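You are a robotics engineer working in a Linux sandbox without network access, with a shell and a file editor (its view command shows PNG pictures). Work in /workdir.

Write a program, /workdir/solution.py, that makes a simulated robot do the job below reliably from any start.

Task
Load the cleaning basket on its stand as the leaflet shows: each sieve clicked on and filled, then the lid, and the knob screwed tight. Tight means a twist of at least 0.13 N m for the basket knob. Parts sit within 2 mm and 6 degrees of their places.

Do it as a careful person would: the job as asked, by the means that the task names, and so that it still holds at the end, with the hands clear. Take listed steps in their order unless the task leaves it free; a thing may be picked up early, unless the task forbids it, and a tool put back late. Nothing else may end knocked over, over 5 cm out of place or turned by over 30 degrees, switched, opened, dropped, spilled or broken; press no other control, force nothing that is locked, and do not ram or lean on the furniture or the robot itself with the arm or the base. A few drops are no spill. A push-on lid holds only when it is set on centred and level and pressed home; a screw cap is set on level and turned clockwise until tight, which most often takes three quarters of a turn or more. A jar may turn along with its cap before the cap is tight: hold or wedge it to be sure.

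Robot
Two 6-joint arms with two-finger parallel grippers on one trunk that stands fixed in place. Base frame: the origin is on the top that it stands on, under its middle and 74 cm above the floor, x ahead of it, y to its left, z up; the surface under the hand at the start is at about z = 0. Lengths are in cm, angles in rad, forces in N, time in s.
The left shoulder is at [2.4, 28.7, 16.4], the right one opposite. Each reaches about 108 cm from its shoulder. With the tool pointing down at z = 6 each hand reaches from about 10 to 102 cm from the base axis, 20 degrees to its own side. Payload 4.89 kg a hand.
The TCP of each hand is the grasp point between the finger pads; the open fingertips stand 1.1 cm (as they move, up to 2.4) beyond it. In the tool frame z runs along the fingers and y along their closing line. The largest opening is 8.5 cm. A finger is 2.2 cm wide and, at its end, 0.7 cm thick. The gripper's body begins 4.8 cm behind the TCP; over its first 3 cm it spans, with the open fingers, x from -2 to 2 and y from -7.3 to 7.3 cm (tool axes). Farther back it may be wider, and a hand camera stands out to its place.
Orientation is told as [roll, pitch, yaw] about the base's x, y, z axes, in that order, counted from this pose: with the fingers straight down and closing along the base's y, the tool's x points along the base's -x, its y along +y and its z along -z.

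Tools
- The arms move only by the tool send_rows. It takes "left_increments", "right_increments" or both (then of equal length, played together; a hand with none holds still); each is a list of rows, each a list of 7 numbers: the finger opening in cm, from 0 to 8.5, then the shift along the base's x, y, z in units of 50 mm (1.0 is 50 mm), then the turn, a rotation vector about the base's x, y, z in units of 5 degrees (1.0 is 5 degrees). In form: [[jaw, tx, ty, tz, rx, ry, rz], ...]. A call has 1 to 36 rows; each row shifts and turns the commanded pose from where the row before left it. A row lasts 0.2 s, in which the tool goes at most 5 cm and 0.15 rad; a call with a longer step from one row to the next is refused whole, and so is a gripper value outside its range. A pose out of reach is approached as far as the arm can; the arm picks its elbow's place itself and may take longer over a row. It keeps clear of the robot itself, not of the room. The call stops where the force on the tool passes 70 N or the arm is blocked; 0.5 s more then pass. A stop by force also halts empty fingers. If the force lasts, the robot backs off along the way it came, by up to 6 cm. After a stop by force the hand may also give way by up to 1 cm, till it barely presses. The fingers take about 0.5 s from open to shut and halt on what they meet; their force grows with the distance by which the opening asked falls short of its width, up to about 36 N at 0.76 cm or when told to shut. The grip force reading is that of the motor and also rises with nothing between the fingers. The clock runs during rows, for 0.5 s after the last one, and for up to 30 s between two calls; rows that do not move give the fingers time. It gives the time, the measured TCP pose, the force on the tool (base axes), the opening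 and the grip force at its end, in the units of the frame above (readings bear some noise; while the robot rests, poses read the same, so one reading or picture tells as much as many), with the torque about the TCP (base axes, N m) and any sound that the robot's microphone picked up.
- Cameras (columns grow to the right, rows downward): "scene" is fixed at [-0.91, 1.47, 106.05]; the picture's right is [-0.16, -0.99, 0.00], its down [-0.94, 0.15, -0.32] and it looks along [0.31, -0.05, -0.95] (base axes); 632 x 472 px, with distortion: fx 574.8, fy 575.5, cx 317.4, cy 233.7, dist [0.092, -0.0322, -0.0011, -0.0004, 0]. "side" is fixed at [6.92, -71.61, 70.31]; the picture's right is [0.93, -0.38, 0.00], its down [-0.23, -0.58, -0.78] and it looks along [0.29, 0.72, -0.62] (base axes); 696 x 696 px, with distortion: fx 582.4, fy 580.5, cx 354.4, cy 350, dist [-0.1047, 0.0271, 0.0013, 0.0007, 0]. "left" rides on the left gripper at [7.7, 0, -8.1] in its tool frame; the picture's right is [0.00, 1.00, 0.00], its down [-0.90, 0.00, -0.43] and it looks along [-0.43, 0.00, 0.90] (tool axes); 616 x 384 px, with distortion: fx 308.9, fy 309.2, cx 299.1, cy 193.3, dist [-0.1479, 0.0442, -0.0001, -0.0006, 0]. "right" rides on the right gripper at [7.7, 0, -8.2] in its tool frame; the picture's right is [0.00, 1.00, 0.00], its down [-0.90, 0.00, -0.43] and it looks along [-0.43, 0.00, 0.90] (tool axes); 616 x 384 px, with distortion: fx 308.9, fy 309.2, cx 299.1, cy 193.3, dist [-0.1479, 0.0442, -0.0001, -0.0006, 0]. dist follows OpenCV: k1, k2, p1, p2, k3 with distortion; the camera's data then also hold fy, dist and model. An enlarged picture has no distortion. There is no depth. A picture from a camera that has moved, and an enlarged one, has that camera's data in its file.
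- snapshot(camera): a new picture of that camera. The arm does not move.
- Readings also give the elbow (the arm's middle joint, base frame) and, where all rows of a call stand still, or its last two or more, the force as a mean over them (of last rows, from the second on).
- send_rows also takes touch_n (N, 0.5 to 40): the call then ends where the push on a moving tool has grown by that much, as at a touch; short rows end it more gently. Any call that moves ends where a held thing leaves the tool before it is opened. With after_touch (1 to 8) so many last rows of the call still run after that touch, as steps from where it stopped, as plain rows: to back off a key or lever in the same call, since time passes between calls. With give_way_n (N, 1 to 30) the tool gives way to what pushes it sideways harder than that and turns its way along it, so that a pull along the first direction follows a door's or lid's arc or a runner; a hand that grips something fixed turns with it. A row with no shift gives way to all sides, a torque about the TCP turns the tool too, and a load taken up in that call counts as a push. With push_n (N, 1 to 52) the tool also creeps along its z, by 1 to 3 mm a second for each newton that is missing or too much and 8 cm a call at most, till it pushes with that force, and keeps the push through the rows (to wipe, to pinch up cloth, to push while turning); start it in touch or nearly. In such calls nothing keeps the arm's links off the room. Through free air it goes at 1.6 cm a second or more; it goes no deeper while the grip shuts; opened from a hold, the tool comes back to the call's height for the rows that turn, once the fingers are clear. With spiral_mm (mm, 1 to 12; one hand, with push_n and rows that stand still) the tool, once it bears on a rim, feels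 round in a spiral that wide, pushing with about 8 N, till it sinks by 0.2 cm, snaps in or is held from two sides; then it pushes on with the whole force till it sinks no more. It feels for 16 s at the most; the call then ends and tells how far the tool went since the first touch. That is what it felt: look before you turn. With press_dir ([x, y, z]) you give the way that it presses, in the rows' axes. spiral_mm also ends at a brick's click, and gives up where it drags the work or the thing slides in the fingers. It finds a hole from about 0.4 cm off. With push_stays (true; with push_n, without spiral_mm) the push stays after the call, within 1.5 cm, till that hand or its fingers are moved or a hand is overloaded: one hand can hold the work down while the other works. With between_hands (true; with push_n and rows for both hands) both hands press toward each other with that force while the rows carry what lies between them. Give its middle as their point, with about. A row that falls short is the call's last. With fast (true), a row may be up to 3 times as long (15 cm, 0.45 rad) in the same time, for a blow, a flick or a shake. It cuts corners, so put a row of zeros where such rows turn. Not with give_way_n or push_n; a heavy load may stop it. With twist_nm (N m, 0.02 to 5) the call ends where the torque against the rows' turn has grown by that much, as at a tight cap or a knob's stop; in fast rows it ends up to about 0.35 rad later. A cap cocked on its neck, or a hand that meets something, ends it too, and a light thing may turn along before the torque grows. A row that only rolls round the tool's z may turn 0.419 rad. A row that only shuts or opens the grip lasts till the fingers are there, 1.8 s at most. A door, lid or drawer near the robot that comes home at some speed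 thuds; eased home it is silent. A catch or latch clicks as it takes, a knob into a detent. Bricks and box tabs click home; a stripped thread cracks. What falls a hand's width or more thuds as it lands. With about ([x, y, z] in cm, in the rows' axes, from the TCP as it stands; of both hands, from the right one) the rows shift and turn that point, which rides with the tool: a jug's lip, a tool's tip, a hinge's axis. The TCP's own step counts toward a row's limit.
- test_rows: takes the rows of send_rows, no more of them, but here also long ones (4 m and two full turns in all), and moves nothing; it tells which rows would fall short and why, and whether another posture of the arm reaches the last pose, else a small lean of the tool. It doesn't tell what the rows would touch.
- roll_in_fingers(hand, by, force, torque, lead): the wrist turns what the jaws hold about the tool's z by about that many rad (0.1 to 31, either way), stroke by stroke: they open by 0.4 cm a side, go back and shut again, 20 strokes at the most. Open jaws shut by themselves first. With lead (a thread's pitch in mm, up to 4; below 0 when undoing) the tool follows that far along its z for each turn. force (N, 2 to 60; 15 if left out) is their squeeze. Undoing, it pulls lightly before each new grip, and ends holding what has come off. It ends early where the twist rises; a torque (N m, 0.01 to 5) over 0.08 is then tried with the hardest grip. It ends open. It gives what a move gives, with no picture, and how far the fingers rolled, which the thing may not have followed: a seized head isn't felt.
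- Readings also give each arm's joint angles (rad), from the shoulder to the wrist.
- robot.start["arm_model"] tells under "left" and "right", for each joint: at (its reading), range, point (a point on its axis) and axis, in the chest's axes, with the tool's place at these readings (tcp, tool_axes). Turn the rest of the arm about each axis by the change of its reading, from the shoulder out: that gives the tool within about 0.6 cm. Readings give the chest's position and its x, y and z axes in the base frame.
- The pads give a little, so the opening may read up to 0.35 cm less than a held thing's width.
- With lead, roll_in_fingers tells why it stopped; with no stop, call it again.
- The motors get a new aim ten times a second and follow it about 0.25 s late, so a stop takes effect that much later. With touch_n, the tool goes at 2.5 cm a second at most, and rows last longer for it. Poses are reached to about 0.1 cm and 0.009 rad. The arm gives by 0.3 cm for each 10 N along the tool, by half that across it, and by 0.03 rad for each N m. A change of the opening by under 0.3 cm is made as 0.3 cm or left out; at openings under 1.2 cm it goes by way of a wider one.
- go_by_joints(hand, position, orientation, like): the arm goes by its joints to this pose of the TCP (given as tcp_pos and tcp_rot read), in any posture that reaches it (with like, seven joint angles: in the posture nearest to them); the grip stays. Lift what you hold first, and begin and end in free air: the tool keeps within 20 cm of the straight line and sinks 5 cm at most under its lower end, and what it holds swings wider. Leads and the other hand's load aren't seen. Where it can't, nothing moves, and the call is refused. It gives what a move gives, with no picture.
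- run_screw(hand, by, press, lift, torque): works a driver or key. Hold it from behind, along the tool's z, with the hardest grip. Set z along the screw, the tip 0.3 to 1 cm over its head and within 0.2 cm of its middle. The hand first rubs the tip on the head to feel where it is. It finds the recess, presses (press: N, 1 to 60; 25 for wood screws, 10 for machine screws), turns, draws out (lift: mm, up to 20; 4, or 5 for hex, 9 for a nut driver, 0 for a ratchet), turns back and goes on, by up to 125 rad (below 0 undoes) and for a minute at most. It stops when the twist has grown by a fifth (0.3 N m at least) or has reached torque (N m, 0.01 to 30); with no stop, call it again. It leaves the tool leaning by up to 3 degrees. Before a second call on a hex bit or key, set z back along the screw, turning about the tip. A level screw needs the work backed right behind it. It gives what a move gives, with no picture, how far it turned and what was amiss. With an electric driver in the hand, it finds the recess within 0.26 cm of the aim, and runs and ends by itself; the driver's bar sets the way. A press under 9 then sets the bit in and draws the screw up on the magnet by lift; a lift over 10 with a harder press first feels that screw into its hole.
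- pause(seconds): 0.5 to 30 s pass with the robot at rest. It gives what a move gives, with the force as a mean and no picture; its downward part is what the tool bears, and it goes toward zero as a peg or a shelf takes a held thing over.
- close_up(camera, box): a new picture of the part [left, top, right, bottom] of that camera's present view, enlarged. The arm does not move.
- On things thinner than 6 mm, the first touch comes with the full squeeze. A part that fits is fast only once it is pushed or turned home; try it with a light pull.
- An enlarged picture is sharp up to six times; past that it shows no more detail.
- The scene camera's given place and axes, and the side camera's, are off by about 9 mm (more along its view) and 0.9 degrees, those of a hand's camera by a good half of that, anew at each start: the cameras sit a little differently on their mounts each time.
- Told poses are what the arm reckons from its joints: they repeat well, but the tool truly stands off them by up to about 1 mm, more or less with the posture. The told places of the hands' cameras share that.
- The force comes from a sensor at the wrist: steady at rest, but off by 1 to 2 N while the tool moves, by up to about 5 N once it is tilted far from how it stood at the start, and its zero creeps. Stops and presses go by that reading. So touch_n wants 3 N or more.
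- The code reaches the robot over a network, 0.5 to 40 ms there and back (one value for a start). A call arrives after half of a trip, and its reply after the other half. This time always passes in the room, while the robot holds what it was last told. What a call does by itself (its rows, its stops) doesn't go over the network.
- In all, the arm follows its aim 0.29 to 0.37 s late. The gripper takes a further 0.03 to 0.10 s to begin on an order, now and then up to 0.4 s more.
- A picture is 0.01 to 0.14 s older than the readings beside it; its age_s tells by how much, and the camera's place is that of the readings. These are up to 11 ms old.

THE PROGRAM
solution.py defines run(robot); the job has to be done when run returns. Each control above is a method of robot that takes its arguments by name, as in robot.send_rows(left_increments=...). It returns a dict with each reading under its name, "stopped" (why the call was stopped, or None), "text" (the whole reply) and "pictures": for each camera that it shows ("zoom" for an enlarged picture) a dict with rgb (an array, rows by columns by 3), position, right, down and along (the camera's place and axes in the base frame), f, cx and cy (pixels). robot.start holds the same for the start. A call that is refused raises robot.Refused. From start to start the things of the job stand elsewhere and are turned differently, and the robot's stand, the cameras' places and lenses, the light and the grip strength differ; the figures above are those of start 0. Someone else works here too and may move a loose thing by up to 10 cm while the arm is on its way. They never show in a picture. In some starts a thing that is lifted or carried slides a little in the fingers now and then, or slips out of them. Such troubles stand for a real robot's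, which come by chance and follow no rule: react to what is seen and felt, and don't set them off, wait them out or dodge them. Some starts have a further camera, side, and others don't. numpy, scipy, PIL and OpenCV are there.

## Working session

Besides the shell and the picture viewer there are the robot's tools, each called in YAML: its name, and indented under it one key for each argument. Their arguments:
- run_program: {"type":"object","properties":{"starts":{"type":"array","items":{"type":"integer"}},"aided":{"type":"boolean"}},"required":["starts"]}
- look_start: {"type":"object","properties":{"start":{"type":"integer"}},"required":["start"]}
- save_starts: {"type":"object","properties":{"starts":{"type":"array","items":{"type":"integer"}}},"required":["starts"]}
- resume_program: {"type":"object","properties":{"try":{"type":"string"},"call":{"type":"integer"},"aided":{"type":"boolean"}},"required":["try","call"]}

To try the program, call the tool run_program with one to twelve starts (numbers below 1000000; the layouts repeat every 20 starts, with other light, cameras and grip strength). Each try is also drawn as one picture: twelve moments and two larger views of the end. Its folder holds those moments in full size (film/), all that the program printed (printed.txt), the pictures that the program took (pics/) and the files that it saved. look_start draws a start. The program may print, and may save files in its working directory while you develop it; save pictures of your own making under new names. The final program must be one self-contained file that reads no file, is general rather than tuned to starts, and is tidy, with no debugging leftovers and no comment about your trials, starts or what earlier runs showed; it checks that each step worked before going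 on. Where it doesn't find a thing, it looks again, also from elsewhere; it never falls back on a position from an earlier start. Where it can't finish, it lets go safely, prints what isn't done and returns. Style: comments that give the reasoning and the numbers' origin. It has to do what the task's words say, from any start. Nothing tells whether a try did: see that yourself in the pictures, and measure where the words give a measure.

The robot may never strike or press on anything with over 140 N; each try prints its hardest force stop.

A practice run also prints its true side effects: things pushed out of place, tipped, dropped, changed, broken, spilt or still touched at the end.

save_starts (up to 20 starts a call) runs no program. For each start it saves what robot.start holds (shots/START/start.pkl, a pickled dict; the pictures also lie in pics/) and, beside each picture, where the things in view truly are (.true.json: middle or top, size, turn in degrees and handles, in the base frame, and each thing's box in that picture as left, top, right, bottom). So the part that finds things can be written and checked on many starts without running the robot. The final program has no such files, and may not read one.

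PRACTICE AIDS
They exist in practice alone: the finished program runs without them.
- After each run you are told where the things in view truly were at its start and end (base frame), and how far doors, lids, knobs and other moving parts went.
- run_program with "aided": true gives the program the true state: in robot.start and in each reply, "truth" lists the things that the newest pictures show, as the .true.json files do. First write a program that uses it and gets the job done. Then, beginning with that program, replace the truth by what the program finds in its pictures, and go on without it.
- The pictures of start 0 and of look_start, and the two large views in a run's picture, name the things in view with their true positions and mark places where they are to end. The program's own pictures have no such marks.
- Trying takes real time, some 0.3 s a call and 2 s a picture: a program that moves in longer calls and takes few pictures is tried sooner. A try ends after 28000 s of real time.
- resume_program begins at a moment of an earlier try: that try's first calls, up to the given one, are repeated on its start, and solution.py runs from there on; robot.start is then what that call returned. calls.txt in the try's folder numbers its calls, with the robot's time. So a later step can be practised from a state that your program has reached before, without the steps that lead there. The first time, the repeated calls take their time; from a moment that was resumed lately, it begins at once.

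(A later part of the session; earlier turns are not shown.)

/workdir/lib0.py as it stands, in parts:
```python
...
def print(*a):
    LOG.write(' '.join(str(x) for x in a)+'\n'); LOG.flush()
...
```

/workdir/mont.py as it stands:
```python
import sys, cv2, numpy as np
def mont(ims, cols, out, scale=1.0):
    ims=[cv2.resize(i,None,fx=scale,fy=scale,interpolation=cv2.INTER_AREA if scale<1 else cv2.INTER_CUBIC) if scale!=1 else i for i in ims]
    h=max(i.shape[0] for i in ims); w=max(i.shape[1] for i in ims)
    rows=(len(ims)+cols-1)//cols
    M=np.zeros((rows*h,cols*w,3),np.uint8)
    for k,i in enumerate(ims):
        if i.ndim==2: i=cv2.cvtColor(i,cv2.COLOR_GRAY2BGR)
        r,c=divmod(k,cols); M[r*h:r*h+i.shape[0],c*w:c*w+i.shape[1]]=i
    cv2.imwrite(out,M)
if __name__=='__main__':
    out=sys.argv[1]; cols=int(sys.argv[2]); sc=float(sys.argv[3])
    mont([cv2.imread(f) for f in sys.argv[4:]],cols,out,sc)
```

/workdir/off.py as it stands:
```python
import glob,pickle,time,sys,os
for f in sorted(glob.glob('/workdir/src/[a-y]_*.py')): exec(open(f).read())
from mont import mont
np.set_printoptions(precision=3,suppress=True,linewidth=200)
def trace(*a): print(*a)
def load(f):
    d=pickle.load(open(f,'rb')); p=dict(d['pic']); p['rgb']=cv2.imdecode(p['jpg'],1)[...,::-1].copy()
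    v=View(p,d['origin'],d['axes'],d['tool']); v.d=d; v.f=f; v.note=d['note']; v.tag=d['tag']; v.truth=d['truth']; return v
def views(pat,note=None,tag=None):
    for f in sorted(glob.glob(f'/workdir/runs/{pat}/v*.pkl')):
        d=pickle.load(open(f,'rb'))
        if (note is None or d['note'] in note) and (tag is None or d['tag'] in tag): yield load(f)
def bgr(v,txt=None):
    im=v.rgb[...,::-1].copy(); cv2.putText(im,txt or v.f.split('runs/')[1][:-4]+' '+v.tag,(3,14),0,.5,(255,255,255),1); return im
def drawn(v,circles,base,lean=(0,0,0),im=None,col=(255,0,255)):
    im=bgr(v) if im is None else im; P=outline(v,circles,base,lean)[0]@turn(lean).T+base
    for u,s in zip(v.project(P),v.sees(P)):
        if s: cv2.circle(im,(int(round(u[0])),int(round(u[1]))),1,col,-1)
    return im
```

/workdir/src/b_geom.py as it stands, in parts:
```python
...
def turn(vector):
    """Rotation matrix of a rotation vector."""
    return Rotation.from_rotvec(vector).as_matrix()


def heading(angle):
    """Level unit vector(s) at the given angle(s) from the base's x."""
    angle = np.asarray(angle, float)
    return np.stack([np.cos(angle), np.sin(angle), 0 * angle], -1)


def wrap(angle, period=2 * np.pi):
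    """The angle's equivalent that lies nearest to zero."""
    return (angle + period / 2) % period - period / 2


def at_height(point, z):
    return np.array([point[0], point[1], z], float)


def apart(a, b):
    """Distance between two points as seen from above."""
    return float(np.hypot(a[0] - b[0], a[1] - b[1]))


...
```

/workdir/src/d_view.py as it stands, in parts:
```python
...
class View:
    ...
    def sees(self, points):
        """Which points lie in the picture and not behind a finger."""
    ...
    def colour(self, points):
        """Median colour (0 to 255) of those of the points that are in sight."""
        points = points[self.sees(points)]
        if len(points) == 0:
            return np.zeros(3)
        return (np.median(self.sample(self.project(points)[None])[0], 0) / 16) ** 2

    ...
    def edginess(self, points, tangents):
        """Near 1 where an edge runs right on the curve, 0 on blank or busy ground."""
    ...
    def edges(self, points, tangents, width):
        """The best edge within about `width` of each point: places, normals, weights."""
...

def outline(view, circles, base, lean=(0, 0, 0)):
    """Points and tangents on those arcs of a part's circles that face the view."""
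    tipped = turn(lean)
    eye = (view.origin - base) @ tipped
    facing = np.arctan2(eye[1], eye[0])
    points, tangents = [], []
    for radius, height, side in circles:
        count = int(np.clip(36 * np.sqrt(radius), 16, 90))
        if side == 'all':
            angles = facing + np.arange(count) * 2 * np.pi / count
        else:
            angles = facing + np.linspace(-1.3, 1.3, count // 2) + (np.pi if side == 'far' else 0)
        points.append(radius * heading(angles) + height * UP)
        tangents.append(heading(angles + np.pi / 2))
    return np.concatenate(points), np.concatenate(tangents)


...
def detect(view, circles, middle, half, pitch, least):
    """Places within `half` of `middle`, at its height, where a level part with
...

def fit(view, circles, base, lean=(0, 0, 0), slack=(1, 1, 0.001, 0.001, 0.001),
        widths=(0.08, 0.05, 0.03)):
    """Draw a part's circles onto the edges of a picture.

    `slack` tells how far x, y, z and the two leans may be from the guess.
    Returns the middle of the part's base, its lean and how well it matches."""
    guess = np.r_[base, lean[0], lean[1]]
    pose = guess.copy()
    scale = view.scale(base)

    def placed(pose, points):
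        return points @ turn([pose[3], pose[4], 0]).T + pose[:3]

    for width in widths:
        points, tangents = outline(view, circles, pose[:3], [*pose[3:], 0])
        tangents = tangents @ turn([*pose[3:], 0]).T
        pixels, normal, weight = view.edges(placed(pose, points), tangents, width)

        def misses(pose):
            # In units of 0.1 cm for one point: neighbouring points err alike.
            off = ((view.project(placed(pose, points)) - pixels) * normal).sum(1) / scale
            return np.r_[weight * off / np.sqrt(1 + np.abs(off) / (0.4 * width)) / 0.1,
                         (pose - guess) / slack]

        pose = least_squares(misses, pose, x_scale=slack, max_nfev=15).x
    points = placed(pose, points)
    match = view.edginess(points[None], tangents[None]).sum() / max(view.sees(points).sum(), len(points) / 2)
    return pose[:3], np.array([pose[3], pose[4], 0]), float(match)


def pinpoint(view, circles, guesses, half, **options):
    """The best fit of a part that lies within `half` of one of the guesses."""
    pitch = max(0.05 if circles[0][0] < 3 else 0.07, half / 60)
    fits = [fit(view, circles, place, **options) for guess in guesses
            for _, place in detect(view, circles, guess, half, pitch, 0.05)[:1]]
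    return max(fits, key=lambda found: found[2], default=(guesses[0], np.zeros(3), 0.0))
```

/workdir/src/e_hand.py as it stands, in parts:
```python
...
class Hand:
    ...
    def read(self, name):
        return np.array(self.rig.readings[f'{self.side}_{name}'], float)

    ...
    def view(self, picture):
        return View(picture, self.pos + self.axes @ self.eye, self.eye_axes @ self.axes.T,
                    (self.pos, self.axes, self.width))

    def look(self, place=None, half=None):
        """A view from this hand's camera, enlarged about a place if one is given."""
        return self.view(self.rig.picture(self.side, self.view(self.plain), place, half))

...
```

View /workdir/v/a.png

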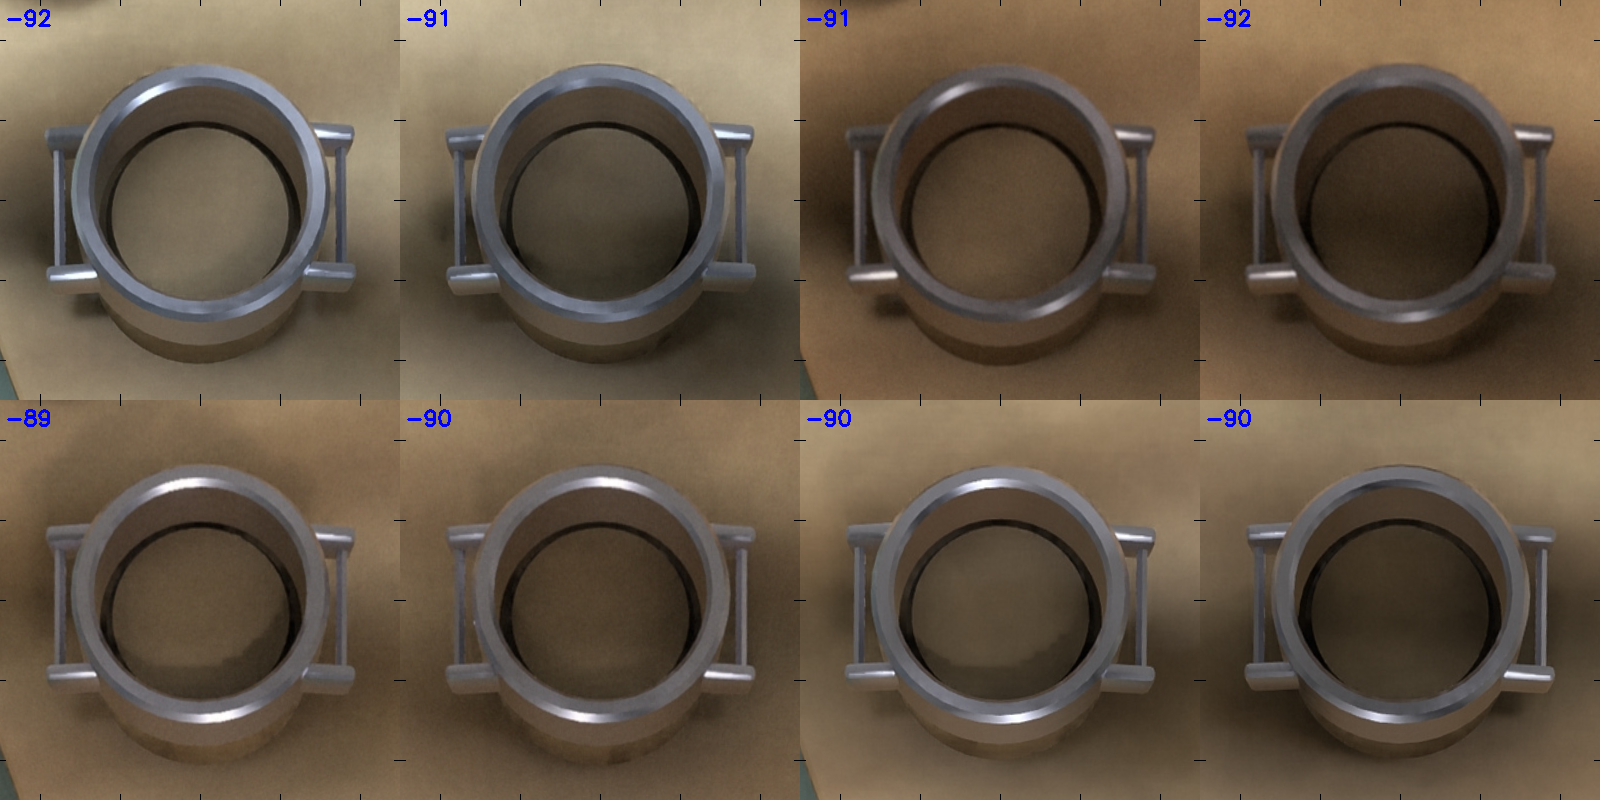

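View /workdir/v/b.png

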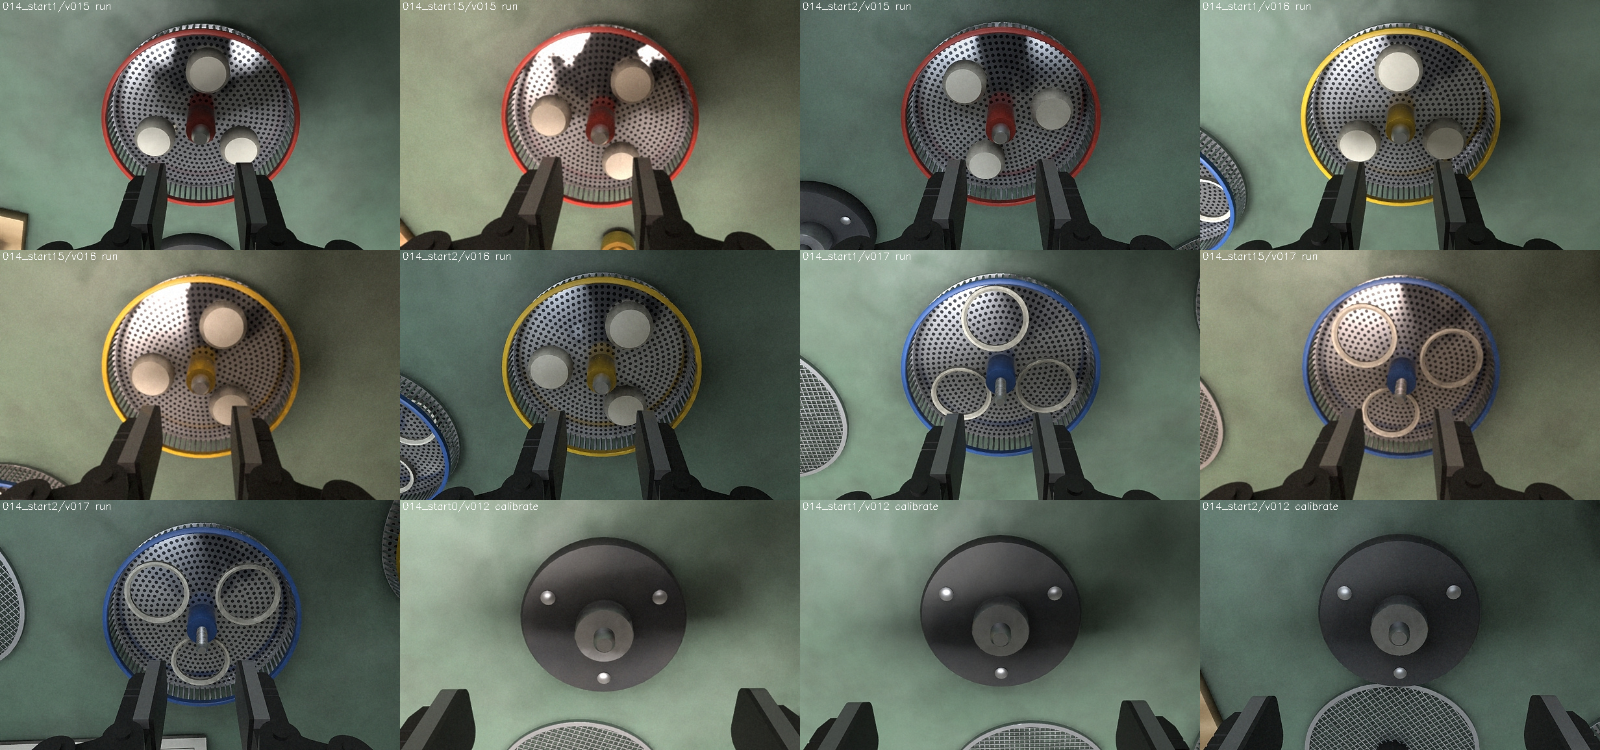

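```bash
cd /workdir; cp -r src src_old; cat > src/a_head.py <<'E'
"""Load the cleaning basket on its stand and screw its knob tight.

The leaflet's order: red sieve, three steel cases, yellow sieve, three gold
bezels, blue sieve, three copper covers, gauze lid, knob.

Every part is round, so each is described by the circles of its edges.  The
hand cameras are first calibrated on the fixed stand.  Then each part is found,
gripped, measured in the fingers, set on its seat and checked there; a step that
did not work is begun again from a fresh look.

Lengths are in cm, angles in rad, forces in N, all in the robot's base frame.
"""
from dataclasses import dataclass, field, replace
from typing import NamedTuple

import cv2
import numpy as np
from scipy.ndimage import distance_transform_edt, gaussian_filter1d, maximum_filter
from scipy.optimize import least_squares
from scipy.spatial.transform import Rotation

UP = np.array([0.0, 0.0, 1.0])
LEVEL = np.zeros(3)
THIRD = 2 * np.pi / 3
E
cat > src/c_parts.py <<'E'


# --------------------------------------------------------------------- parts

def ring_marks(*circles):
    """Points and tangents of circles (radius, height) about a seat on the x axis."""
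    angles = np.arange(48) * np.pi / 24
    points = [radius * heading(angles) + [SEAT_RADIUS, 0, height] for radius, height in circles]
    return np.concatenate(points), np.tile(heading(angles + np.pi / 2), (len(circles), 1))


def line_marks(height, *lines):
    """Points and tangents of level lines (x0, y0, x1, y1)."""
    ends = np.insert(np.reshape(lines, (-1, 2, 2)), 2, height, axis=2)
    points = np.linspace(ends[:, 0], ends[:, 1], 12, axis=1)
    ways = ends[:, 1] - ends[:, 0]
    return points.reshape(-1, 3), np.repeat(ways / np.linalg.norm(ways, axis=1)[:, None], 12, 0)


@dataclass(frozen=True, eq=False)
class Kind:
    """The shape of a part.  Heights count from its underside."""
    name: str
    circles: tuple      # edges: radius, height, and 'all' or the half that shows
    radius: float
    height: float
    tint: tuple = ()    # a ring (radius, height) and its colour: log R/G, log B/G
    width: float = 0.0  # of the place where it is gripped
    tips: float = 0.0   # height of the fingertips in that grip
    marks: tuple = ()   # edges that show how it is turned ...
    folds: int = 1      # ... and how often they repeat round the axis


SEAT_RADIUS = 3.1  # the sieves' seats and the stand's screws lie this far out
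SIEVE_EDGES = ((5.35, 2.09, 'all'), (5.62, 2.08, 'all'), (0.84, 2.33, 'all'))

STAND = Kind('stand', ((4.2, 0.06, 'near'), (4.17, 0.87, 'far'), (4.06, 1.02, 'near'),
                       (1.37, 2.2, 'all'), (0.36, 3.0, 'all')),
             4.2, 3.0, marks=ring_marks((0.35, 1.02)), folds=3)
# A sieve is held by its hub, with the tips above its pegs.
RED = Kind('red sieve', SIEVE_EDGES + ((0.36, 3.13, 'all'),), 5.65, 3.1, (5.49, 2.09, 0.85, -0.1),
           1.68, 1.58, ring_marks((1.0, 1.4)), 3)
YELLOW = replace(RED, name='yellow sieve', tint=(5.49, 2.09, 0.2, -1.05), marks=ring_marks((1.12, 1.2)))
BLUE = replace(RED, name='blue sieve', circles=SIEVE_EDGES + ((0.21, 4.42, 'all'),), height=4.4,
               tint=(5.49, 2.09, -0.33, 0.45), marks=ring_marks((1.93, 0.7), (1.62, 0.55)))
LID = Kind('gauze lid', ((5.35, 0.27, 'all'), (5.62, 0.3, 'all'), (1.1, 1.09, 'far'), (0.34, 1.09, 'all')),
           5.65, 1.1, (5.49, 0.3, 0.0, 0.0), 2.2, 0.43)
# A case is held by the ends of its lugs, which squares it up with the pads.
CASE = Kind('steel case', ((1.374, 0.82, 'all'), (1.545, 0.82, 'all'), (1.555, 0.0, 'near')),
            2.15, 0.85, (1.45, 0.82, 0.0, 0.05), 3.92, 0.06,
            line_marks(0.48, (1.69, -0.65, 1.69, 0.65), (1.83, -0.65, 1.83, 0.65),
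                       (1.4, 1.02, 1.9, 1.0), (1.4, -1.02, 1.9, -1.0)), 2)
BEZEL = Kind('gold bezel', ((1.441, 0.49, 'all'), (1.63, 0.5, 'all'), (1.735, 0.37, 'far'), (1.735, 0.0, 'near')),
             1.75, 0.5, (1.54, 0.5, 0.18, -0.41), 3.48, -0.02)
COVER = Kind('copper cover', ((1.538, 0.33, 'far'), (1.533, 0.05, 'near'), (0.896, 0.49, 'all'), (0.965, 0.5, 'all')),
             1.55, 0.5, (1.2, 0.45, 0.31, -0.27), 3.07, -0.03)
KNOB = Kind('basket knob', ((1.30, 1.53, 'all'), (0.83, 1.72, 'all'), (0.9, 1.56, 'near'), (1.33, 0.48, 'near')),
            1.35, 1.72, (1.1, 1.53, 0.18, -0.67), 2.67, 0.5)
DISCS = (RED, YELLOW, BLUE, LID)
SMALL = (CASE, BEZEL, COVER, KNOB)


@dataclass(eq=False)
class Thing:
    """A part at a pose: the middle of its underside, its lean and its turn."""
    kind: Kind
    base: np.ndarray
    lean: np.ndarray = field(default_factory=LEVEL.copy)
    bearing: float = 0.0
    match: float = 0.0  # share of its edges that the picture showed

    @property
    def tilt(self):
        return float(np.linalg.norm(self.lean))
E
cat > src/e_find.py <<'E'


def bearing_of(view, kind, base, lean):
    """How a part is turned about its axis, and how well its marks match then."""
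    angles = np.radians(np.arange(0, 360, 0.5))
    spins = turn(lean) @ turn(angles[:, None] * UP)
    points, tangents = (np.einsum('aij,nj->ani', spins, part) for part in kind.marks)
    points = points + base
    shown, seen = (part.reshape(kind.folds, -1, part.shape[1]).sum((0, 2))
                   for part in (view.edginess(points, tangents), view.sees(points)))
    score = gaussian_filter1d(shown / np.maximum(seen, points.shape[1]), 2, mode='wrap')
    return float(angles[score.argmax()]), float(score.max())


def measure(view, kind, near, half, heights=None, slack=(1, 1, 0.5, 0.05, 0.05)):
    """The pose of a part that shows within `half` of a place.  Without its
    height the place is only a line of sight, so several heights are tried."""
    middle = near + kind.height / 2 * UP
    ray = (middle - view.origin) / (middle - view.origin)[2]
    pitch = max(0.05 if kind.radius < 3 else 0.07, half / 60)
    fits = [fit(view, kind.circles, place, slack)
            for z in ([near[2]] if heights is None else heights)
            for _, place in detect(view, kind.circles, near + ray * (z - near[2]), half, pitch, 0.05)[:1]]
    base, lean, match = max(fits, key=lambda found: found[2], default=(near, LEVEL, 0.0))
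    bearing = bearing_of(view, kind, base, lean)[0] if kind.marks else 0.0
    return Thing(kind, base, lean, bearing, match)


def off_colour(view, thing):
    """How far a part's colour is from that of its kind; brightness doesn't count."""
    radius, height, *tint = thing.kind.tint
    ring = (radius * heading(np.arange(40) * np.pi / 20) + height * UP) @ turn(thing.lean).T
    red, green, blue = np.log(view.colour(thing.base + ring) + 3)
    return float(np.hypot(red - green - tint[0], blue - green - tint[1]))


def recognise(view, kinds, near, half, heights):
    """The part, of one of these kinds, that shows near a place, or None."""
    things = [measure(view, kind, near, half, heights, (1, 1, 0.15, 0.02, 0.02)) for kind in kinds]
    best = max(things, key=lambda thing: thing.match - 0.25 * off_colour(view, thing))
    trace('      recognise', near, [(t.kind.name[:6], round(t.match, 2), round(off_colour(view, t), 2)) for t in things], best.base)
    return best if best.match > 0.45 and off_colour(view, best) < 0.55 else None
E
git mv 2>/dev/null; mv src/e_hand.py src/f_hand.py
python - <<'E'
s=open('/workdir/src/d_view.py').read()
i=s.index('\n\ndef pinpoint')
s=s[:i]
s=s.replace('''def fit(view, circles, base, lean=(0, 0, 0), slack=(1, 1, 0.001, 0.001, 0.001),
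        widths=(0.08, 0.05, 0.03)):''','''def fit(view, circles, base, slack, lean=LEVEL, widths=(0.12, 0.08, 0.05, 0.03)):''')
s=s.replace("def outline(view, circles, base, lean=(0, 0, 0)):","def outline(view, circles, base, lean):")
open('/workdir/src/d_view.py','w').write(s)
E
cat > t8.py <<'E'
from off import *
K={'red':RED,'yellow':YELLOW,'blue':BLUE,'gauze':LID,'steel':CASE,'bezel':BEZEL,'copper':COVER,'knob':KNOB}
V=[]
for f,o,ax in pickle.load(open('remount.pkl','rb')):
    d=pickle.load(open(f,'rb')); V.append((f,o,ax,d['note']))
def get(n):
    for f,o,ax,note in V:
        if note==n: v=load(f); v.origin,v.axes=o,ax; yield v
if __name__=='__main__':
  for n,k in K.items():
    E=[]
    for v in get(n):
        t=[t for t in v.truth if n in t['name']]
        if not t: continue
        t=min(t,key=lambda t:apart(t['centre'],v.tool[0])); P=at_height(t['centre'],1.6 if n in('steel','bezel','copper') else 0)
        if apart(P,v.tool[0])>6: continue
        t0=time.time(); m=measure(v,k,P+[.3,.1,0],1.5,P[2]+np.array([-.6,.3]))
        e=[m.match,*(m.base-P),m.tilt,off_colour(v,m),time.time()-t0]
        if k.marks:
            b,sc=bearing_of(v,k,m.base,m.lean); e+=[np.degrees(wrap(b-np.radians(t['yaw']+(90 if k.folds==3 else 0)),2*np.pi/k.folds)),sc]
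        E.append(e)
    E=np.array(E); print(n,len(E),'\n  mean',E.mean(0),'\n  min ',E.min(0),'\n  max ',E.max(0))
  E=[]
  for v in get('cal'):
    t=[t for t in v.truth if 'stand' in t['name']]
    S=np.array([round((v.tool[0][0]-.5)/5)*5+.5,round(v.tool[0][1]/5)*5,0])
    if v.tool[0][2]>10: continue
    m=measure(v,STAND,S,1.5); E.append([m.match,np.degrees(wrap(m.bearing,THIRD)),bearing_of(v,STAND,m.base,m.lean)[1]])
  E=np.array(E); print(len(E),E.mean(0),E.min(0),E.max(0))
E
python t8.py
```

```text
red 25 
  mean [ 0.584 -0.1   -0.078  0.046  0.01   0.437  0.238  0.64   0.405] 
  min  [ 0.423 -0.344 -0.387 -0.66   0.     0.012  0.2   -3.5    0.201] 
  max  [0.903 0.334 0.309 0.43  0.033 0.819 0.269 3.5   0.765]
yellow 12 
  mean [ 0.593  0.123 -0.116 -0.231  0.007  0.529  0.234 -0.625  0.39 ] 
  min  [ 0.456 -0.322 -0.457 -0.771  0.001  0.094  0.219 -2.5    0.187] 
  max  [0.925 0.485 0.164 0.399 0.023 0.963 0.253 1.    0.741]
blue 13 
  mean [ 0.492 -0.116  0.006  0.103  0.01   0.282  0.228 -0.115  0.317] 
  min  [ 0.419 -0.334 -0.432 -0.674  0.004  0.082  0.194 -1.5    0.259] 
  max  [0.602 0.437 0.384 0.366 0.019 0.633 0.261 3.    0.393]
gauze 13 
  mean [ 0.557 -0.137 -0.057  0.314  0.016  0.078  0.162] 
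  min  [ 0.418 -0.302 -0.377  0.026  0.001  0.001  0.145] 
  max  [0.865 0.209 0.317 0.452 0.028 0.17  0.186]
steel 17 
  mean [ 0.633 -0.037  0.006  0.002  0.011  0.062  0.142 -0.588  0.484] 
  min  [ 0.431 -0.214 -0.215 -0.502  0.003  0.008  0.116 -4.5    0.286] 
  max  [0.878 0.241 0.143 0.245 0.017 0.131 0.177 2.5   0.653]
bezel 19 
  mean [ 0.557  0.016  0.011 -0.024  0.006  0.14   0.168] 
  min  [ 0.    -0.492 -0.386 -0.609  0.     0.023  0.1  ] 
  max  [0.894 0.443 0.381 0.415 0.012 0.514 0.179]
copper 20 
  mean [0.831 0.005 0.006 0.064 0.002 0.084 0.147] 
  min  [ 0.    -0.128 -0.185  0.     0.     0.02   0.083] 
  max  [0.948 0.3   0.127 0.219 0.007 0.411 0.163]
knob 13 
  mean [ 0.771  0.017  0.03  -0.074  0.006  0.185  0.141] 
  min  [ 0.454 -0.099 -0.056 -0.268  0.002  0.027  0.133] 
  max  [0.911 0.105 0.263 0.08  0.016 0.522 0.157]
57 [ 0.87  -0.     0.489] [ 0.797 -0.5    0.44 ] [0.929 0.5   0.584]
```

```bash
cd /workdir; cat > t9.py <<'E'
from t8 import *
rng=np.random.default_rng(0)
def meas(view,kind,near,half,heights,widths,top,slack=(1,1,.5,.05,.05)):
    middle = near + kind.height / 2 * UP
    ray = (middle - view.origin) / (middle - view.origin)[2]
    pitch = max(0.05 if kind.radius < 3 else 0.07, half / 60)
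    c=sorted([x for z in heights for x in detect(view, kind.circles, near + ray * (z - near[2]), half, pitch, 0.05)[:1]],key=lambda x:-x[0])
    return max([fit(view,kind.circles,p,slack,widths=widths) for _,p in c[:top]],key=lambda f:f[2],default=(near,LEVEL,0))
for n,k in K.items():
  D=[]
  for v in get(n):
    t=[t for t in v.truth if n in t['name']]
    if not t: continue
    t=min(t,key=lambda t:apart(t['centre'],v.tool[0])); P=at_height(t['centre'],1.6 if n in('steel','bezel','copper') else 0)
    if apart(P,v.tool[0])<6 and v.sees(P[None])[0]: D.append((v,P,rng.uniform(0,1)))
  for step,widths,top in((.5,(.08,.05,.03),2),(.5,(.05,.03,.03),2),(.25,(.05,.03,.03),2),(.25,(.08,.05,.03),1)):
    E=[]
    for v,P,u in D[:13]:
        t0=time.time(); b,l,m=meas(v,k,P+[.3,.1,0],1.5,P[2]+np.arange(-1,1,step)+u*step,widths,top); E.append([m,apart(b,P),b[2]-P[2],np.linalg.norm(l),time.time()-t0])
    E=np.array(E); print(n,step,widths,top,'mean',E.mean(0),'min',E.min(0)[[0,2]],'max',E.max(0)[1:4])
E
python t9.py
```

```text
red 0.5 (0.08, 0.05, 0.03) 2 mean [ 0.729  0.061 -0.034  0.008  0.325] min [ 0.597 -0.17 ] max [0.146 0.029 0.031]
red 0.5 (0.05, 0.03, 0.03) 2 mean [ 0.716  0.06  -0.039  0.007  0.331] min [ 0.536 -0.2  ] max [0.146 0.031 0.026]
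red 0.25 (0.05, 0.03, 0.03) 2 mean [0.757 0.05  0.002 0.003 0.6  ] min [ 0.68  -0.023] max [0.146 0.031 0.008]
red 0.25 (0.08, 0.05, 0.03) 1 mean [ 0.757  0.05  -0.     0.003  0.565] min [ 0.68  -0.023] max [0.146 0.03  0.008]
yellow 0.5 (0.08, 0.05, 0.03) 2 mean [ 0.77   0.056 -0.006  0.011  0.317] min [ 0.661 -0.064] max [0.173 0.078 0.033]
yellow 0.5 (0.05, 0.03, 0.03) 2 mean [ 0.766  0.053 -0.011  0.01   0.314] min [ 0.633 -0.086] max [0.163 0.098 0.032]
yellow 0.25 (0.05, 0.03, 0.03) 2 mean [0.794 0.055 0.01  0.003 0.555] min [ 0.711 -0.012] max [0.103 0.066 0.005]
yellow 0.25 (0.08, 0.05, 0.03) 1 mean [0.795 0.054 0.012 0.002 0.549] min [ 0.71  -0.009] max [0.104 0.066 0.005]
blue 0.5 (0.08, 0.05, 0.03) 2 mean [ 0.704  0.062 -0.015  0.005  0.307] min [ 0.504 -0.193] max [0.137 0.054 0.025]
blue 0.5 (0.05, 0.03, 0.03) 2 mean [ 0.699  0.062 -0.016  0.005  0.369] min [ 0.471 -0.21 ] max [0.134 0.055 0.02 ]
blue 0.25 (0.05, 0.03, 0.03) 2 mean [0.727 0.062 0.011 0.003 0.65 ] min [ 0.639 -0.01 ] max [0.126 0.053 0.005]
blue 0.25 (0.08, 0.05, 0.03) 1 mean [0.729 0.062 0.009 0.002 0.593] min [ 0.64 -0.01] max [0.125 0.051 0.005]
gauze 0.5 (0.08, 0.05, 0.03) 2 mean [0.823 0.055 0.036 0.001 0.368] min [ 0.763 -0.014] max [0.1   0.082 0.003]
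gauze 0.5 (0.05, 0.03, 0.03) 2 mean [0.824 0.055 0.036 0.001 0.374] min [ 0.771 -0.013] max [0.101 0.081 0.003]
gauze 0.25 (0.05, 0.03, 0.03) 2 mean [0.824 0.054 0.036 0.001 0.669] min [ 0.765 -0.014] max [0.1   0.08  0.002]
gauze 0.25 (0.08, 0.05, 0.03) 1 mean [0.824 0.054 0.035 0.001 0.463] min [ 0.764 -0.015] max [0.1   0.08  0.003]
steel 0.5 (0.08, 0.05, 0.03) 2 mean [ 0.655  0.057 -0.005  0.007  0.184] min [ 0.545 -0.087] max [0.144 0.096 0.012]
steel 0.5 (0.05, 0.03, 0.03) 2 mean [ 0.646  0.073 -0.038  0.006  0.183] min [ 0.543 -0.124] max [0.146 0.097 0.011]
steel 0.25 (0.05, 0.03, 0.03) 2 mean [ 0.66   0.061 -0.013  0.007  0.32 ] min [ 0.576 -0.097] max [0.132 0.082 0.011]
steel 0.25 (0.08, 0.05, 0.03) 1 mean [ 0.649  0.067 -0.066  0.006  0.298] min [ 0.465 -0.41 ] max [0.113 0.074 0.013]
bezel 0.5 (0.08, 0.05, 0.03) 2 mean [ 0.833  0.056 -0.028  0.002  0.24 ] min [ 0.777 -0.069] max [0.131 0.013 0.006]
bezel 0.5 (0.05, 0.03, 0.03) 2 mean [ 0.831  0.055 -0.03   0.002  0.244] min [ 0.777 -0.073] max [0.13  0.009 0.005]
bezel 0.25 (0.05, 0.03, 0.03) 2 mean [ 0.834  0.056 -0.021  0.002  0.432] min [ 0.778 -0.051] max [0.132 0.01  0.004]
bezel 0.25 (0.08, 0.05, 0.03) 1 mean [ 0.834  0.059 -0.018  0.002  0.408] min [ 0.778 -0.051] max [0.133 0.027 0.005]
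copper 0.5 (0.08, 0.05, 0.03) 2 mean [0.911 0.078 0.019 0.003 0.2  ] min [ 0.865 -0.07 ] max [0.169 0.095 0.005]
copper 0.5 (0.05, 0.03, 0.03) 2 mean [0.91  0.077 0.004 0.003 0.2  ] min [ 0.864 -0.07 ] max [0.17  0.06  0.005]
copper 0.25 (0.05, 0.03, 0.03) 2 mean [0.912 0.073 0.012 0.003 0.356] min [ 0.864 -0.018] max [0.157 0.067 0.006]
copper 0.25 (0.08, 0.05, 0.03) 1 mean [ 0.909  0.068 -0.02   0.005  0.339] min [ 0.865 -0.073] max [0.139 0.02  0.009]
knob 0.5 (0.08, 0.05, 0.03) 2 mean [ 0.8    0.042 -0.042  0.003  0.195] min [ 0.723 -0.116] max [ 0.075 -0.002  0.009]
knob 0.5 (0.05, 0.03, 0.03) 2 mean [ 0.8    0.048 -0.036  0.003  0.196] min [ 0.722 -0.128] max [0.074 0.04  0.008]
knob 0.25 (0.05, 0.03, 0.03) 2 mean [ 0.803  0.043 -0.043  0.002  0.346] min [ 0.733 -0.084] max [ 0.078 -0.006  0.006]
knob 0.25 (0.08, 0.05, 0.03) 1 mean [ 0.8    0.042 -0.034  0.002  0.321] min [ 0.73  -0.081] max [0.078 0.024 0.006]
```

```bash
cd /workdir; python - <<'E'
s=open('src/e_find.py').read()
i=s.index('def measure'); j=s.index('def off_colour')
s=s[:i]+'''def measure(view, kind, near, half, depth, slack=(1, 1, 0.5, 0.05, 0.05)):
    """The pose of a part that shows within `half` of a place, and within `depth`
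    of its height.  Its size in the picture tells how far off it is."""
    sight = near + kind.height / 2 * UP - view.origin
    # Each step changes that size by 1.3 %, which is what an edge's width allows.
    steps = int(np.ceil(depth / (0.013 * abs(sight[2]))))
    pitch = max(0.05 if kind.radius < 3 else 0.07, half / 60)
    places = [found for rise in np.linspace(-depth, depth, 2 * steps + 1)
              for found in detect(view, kind.circles, near + sight * rise / sight[2], half, pitch, 0.05)[:1]]
    places.sort(key=lambda found: -found[0])
    fits = [fit(view, kind.circles, place, slack) for _, place in places[:3]]
    base, lean, match = max(fits, key=lambda found: found[2], default=(near, LEVEL, 0.0))
    bearing = bearing_of(view, kind, base, lean)[0] if kind.marks else 0.0
    return Thing(kind, base, lean, bearing, match)


'''+s[j:]
s=s.replace("def recognise(view, kinds, near, half, heights):","def recognise(view, kinds, near, half, depth):").replace("near, half, heights, (1, 1, 0.15, 0.02, 0.02))","near, half, depth)")
open('src/e_find.py','w').write(s)
s=open('src/d_view.py').read()
s=s.replace("widths=(0.12, 0.08, 0.05, 0.03)","widths=(0.06, 0.05, 0.03, 0.03)")
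open('src/d_view.py','w').write(s)
s=open('t8.py').read()
s=s.replace("m=measure(v,k,P+[.3,.1,0],1.5,P[2]+np.array([-.6,.3]))","m=measure(v,k,P+[.3,.1,np.random.uniform(-.5,.5)],1.5,.8)").replace("measure(v,STAND,S,1.5)","measure(v,STAND,S,1.5,0)").replace("if apart(P,v.tool[0])>6: continue","if apart(P,v.tool[0])>6 or not v.sees(P[None])[0]: continue")
open('t8.py','w').write(s)
E
python t8.py; cat t7.py
```

```text
red 25 
  mean [ 0.771 -0.023 -0.002  0.007  0.003  0.054  0.738  0.22   0.7  ] 
  min  [ 0.643 -0.064 -0.132 -0.019  0.001  0.011  0.521 -0.     0.609] 
  max  [0.923 0.06  0.052 0.044 0.007 0.115 0.936 0.5   0.765]
yellow 12 
  mean [ 0.794  0.003 -0.017  0.011  0.002  0.101  0.722  0.083  0.698] 
  min  [ 0.707 -0.1   -0.069 -0.013  0.001  0.02   0.541 -0.5    0.555] 
  max  [0.935 0.088 0.048 0.065 0.005 0.216 0.902 0.5   0.753]
blue 13 
  mean [ 0.73  -0.03  -0.012  0.011  0.002  0.057  0.708 -0.038  0.555] 
  min  [ 0.653 -0.088 -0.106 -0.014  0.     0.011  0.552 -0.5    0.471] 
  max  [0.91  0.063 0.085 0.056 0.005 0.108 1.056 0.5   0.623]
gauze 13 
  mean [ 0.824 -0.031 -0.029  0.035  0.001  0.032  0.632] 
  min  [ 0.768 -0.051 -0.087 -0.014  0.001  0.001  0.484] 
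  max  [ 0.863 -0.001  0.051  0.078  0.003  0.118  0.739]
steel 17 
  mean [ 0.691 -0.009 -0.005 -0.021  0.006  0.062  0.504  0.5    0.491] 
  min  [ 0.557 -0.077 -0.067 -0.102  0.002  0.003  0.443 -2.     0.338] 
  max  [0.897 0.054 0.089 0.103 0.012 0.111 0.645 4.    0.602]
bezel 18 
  mean [ 0.842 -0.016  0.017 -0.014  0.003  0.102  0.639] 
  min  [ 0.779 -0.071 -0.041 -0.061  0.001  0.029  0.597] 
  max  [0.89  0.05  0.117 0.05  0.005 0.514 0.848]
copper 19 
  mean [0.898 0.005 0.011 0.008 0.003 0.068 0.522] 
  min  [ 0.757 -0.099 -0.062 -0.036  0.001  0.019  0.48 ] 
  max  [0.95  0.111 0.128 0.084 0.007 0.138 0.684]
knob 13 
  mean [ 0.803  0.013  0.016 -0.041  0.002  0.187  0.49 ] 
  min  [ 0.732 -0.031 -0.05  -0.076  0.     0.027  0.406] 
  max  [0.906 0.054 0.062 0.006 0.007 0.524 0.641]
57 [ 0.87  -0.     0.489] [ 0.798 -0.5    0.441] [0.929 0.5   0.583]
from off import *
from t6 import M
RM={f:(o,a) for f,o,a in pickle.load(open('remount.pkl','rb'))}
ims=[]
for run in sorted(glob.glob('runs/014_*')):
    V=list(views(run[5:])); C=[v for v in V if v.tag=='calibrate']; mounts={}
    for s,v in zip((1,-1),C[::6]):
        o,a=RM[v.f]; mounts[s]=((o-v.tool[0])@v.tool[1],a@v.tool[1])
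    T=json=None; T={}
    for v in V:
        for t in v.truth or []:
            if 'centre' in t: T[t['name'],round(t['centre'][0]),round(t['centre'][1])]=t
    for v in V:
        s=np.sign(v.tool[0][1])
        if v.note!='survey' and not(v.note=='tile' and v.dist[0]) or v.tool[0][0]>25 or s not in mounts: continue
        e,a=mounts[s]; v.origin=v.tool[0]+v.tool[1]@e; v.axes=a@v.tool[1].T; o=[]; t0=time.time(); ims.append(bgr(v))
        for n in (('red','gauze','knob') if s>0 else ('steel','bezel','copper','knob')):
            m,z=M[n][:2]; d=detect(v,m,np.array([28,18*s,z]),28,.15,.1)[:14]
            def who(p):
                t=min(T.values(),key=lambda t:apart(t['centre'],p)); return t['name'].replace('empty ','').replace('basket ','')[:3] if apart(t['centre'],p)<1 else '---'
            o.append(f'   {n:6s} '+' '.join(f'{who(p)}{sc*100:.0f}' for sc,p in d))
        print(run[5:],s,round(time.time()-t0,1)); print('\n'.join(o))
mont(ims,4,'v/a.png',.75)
```

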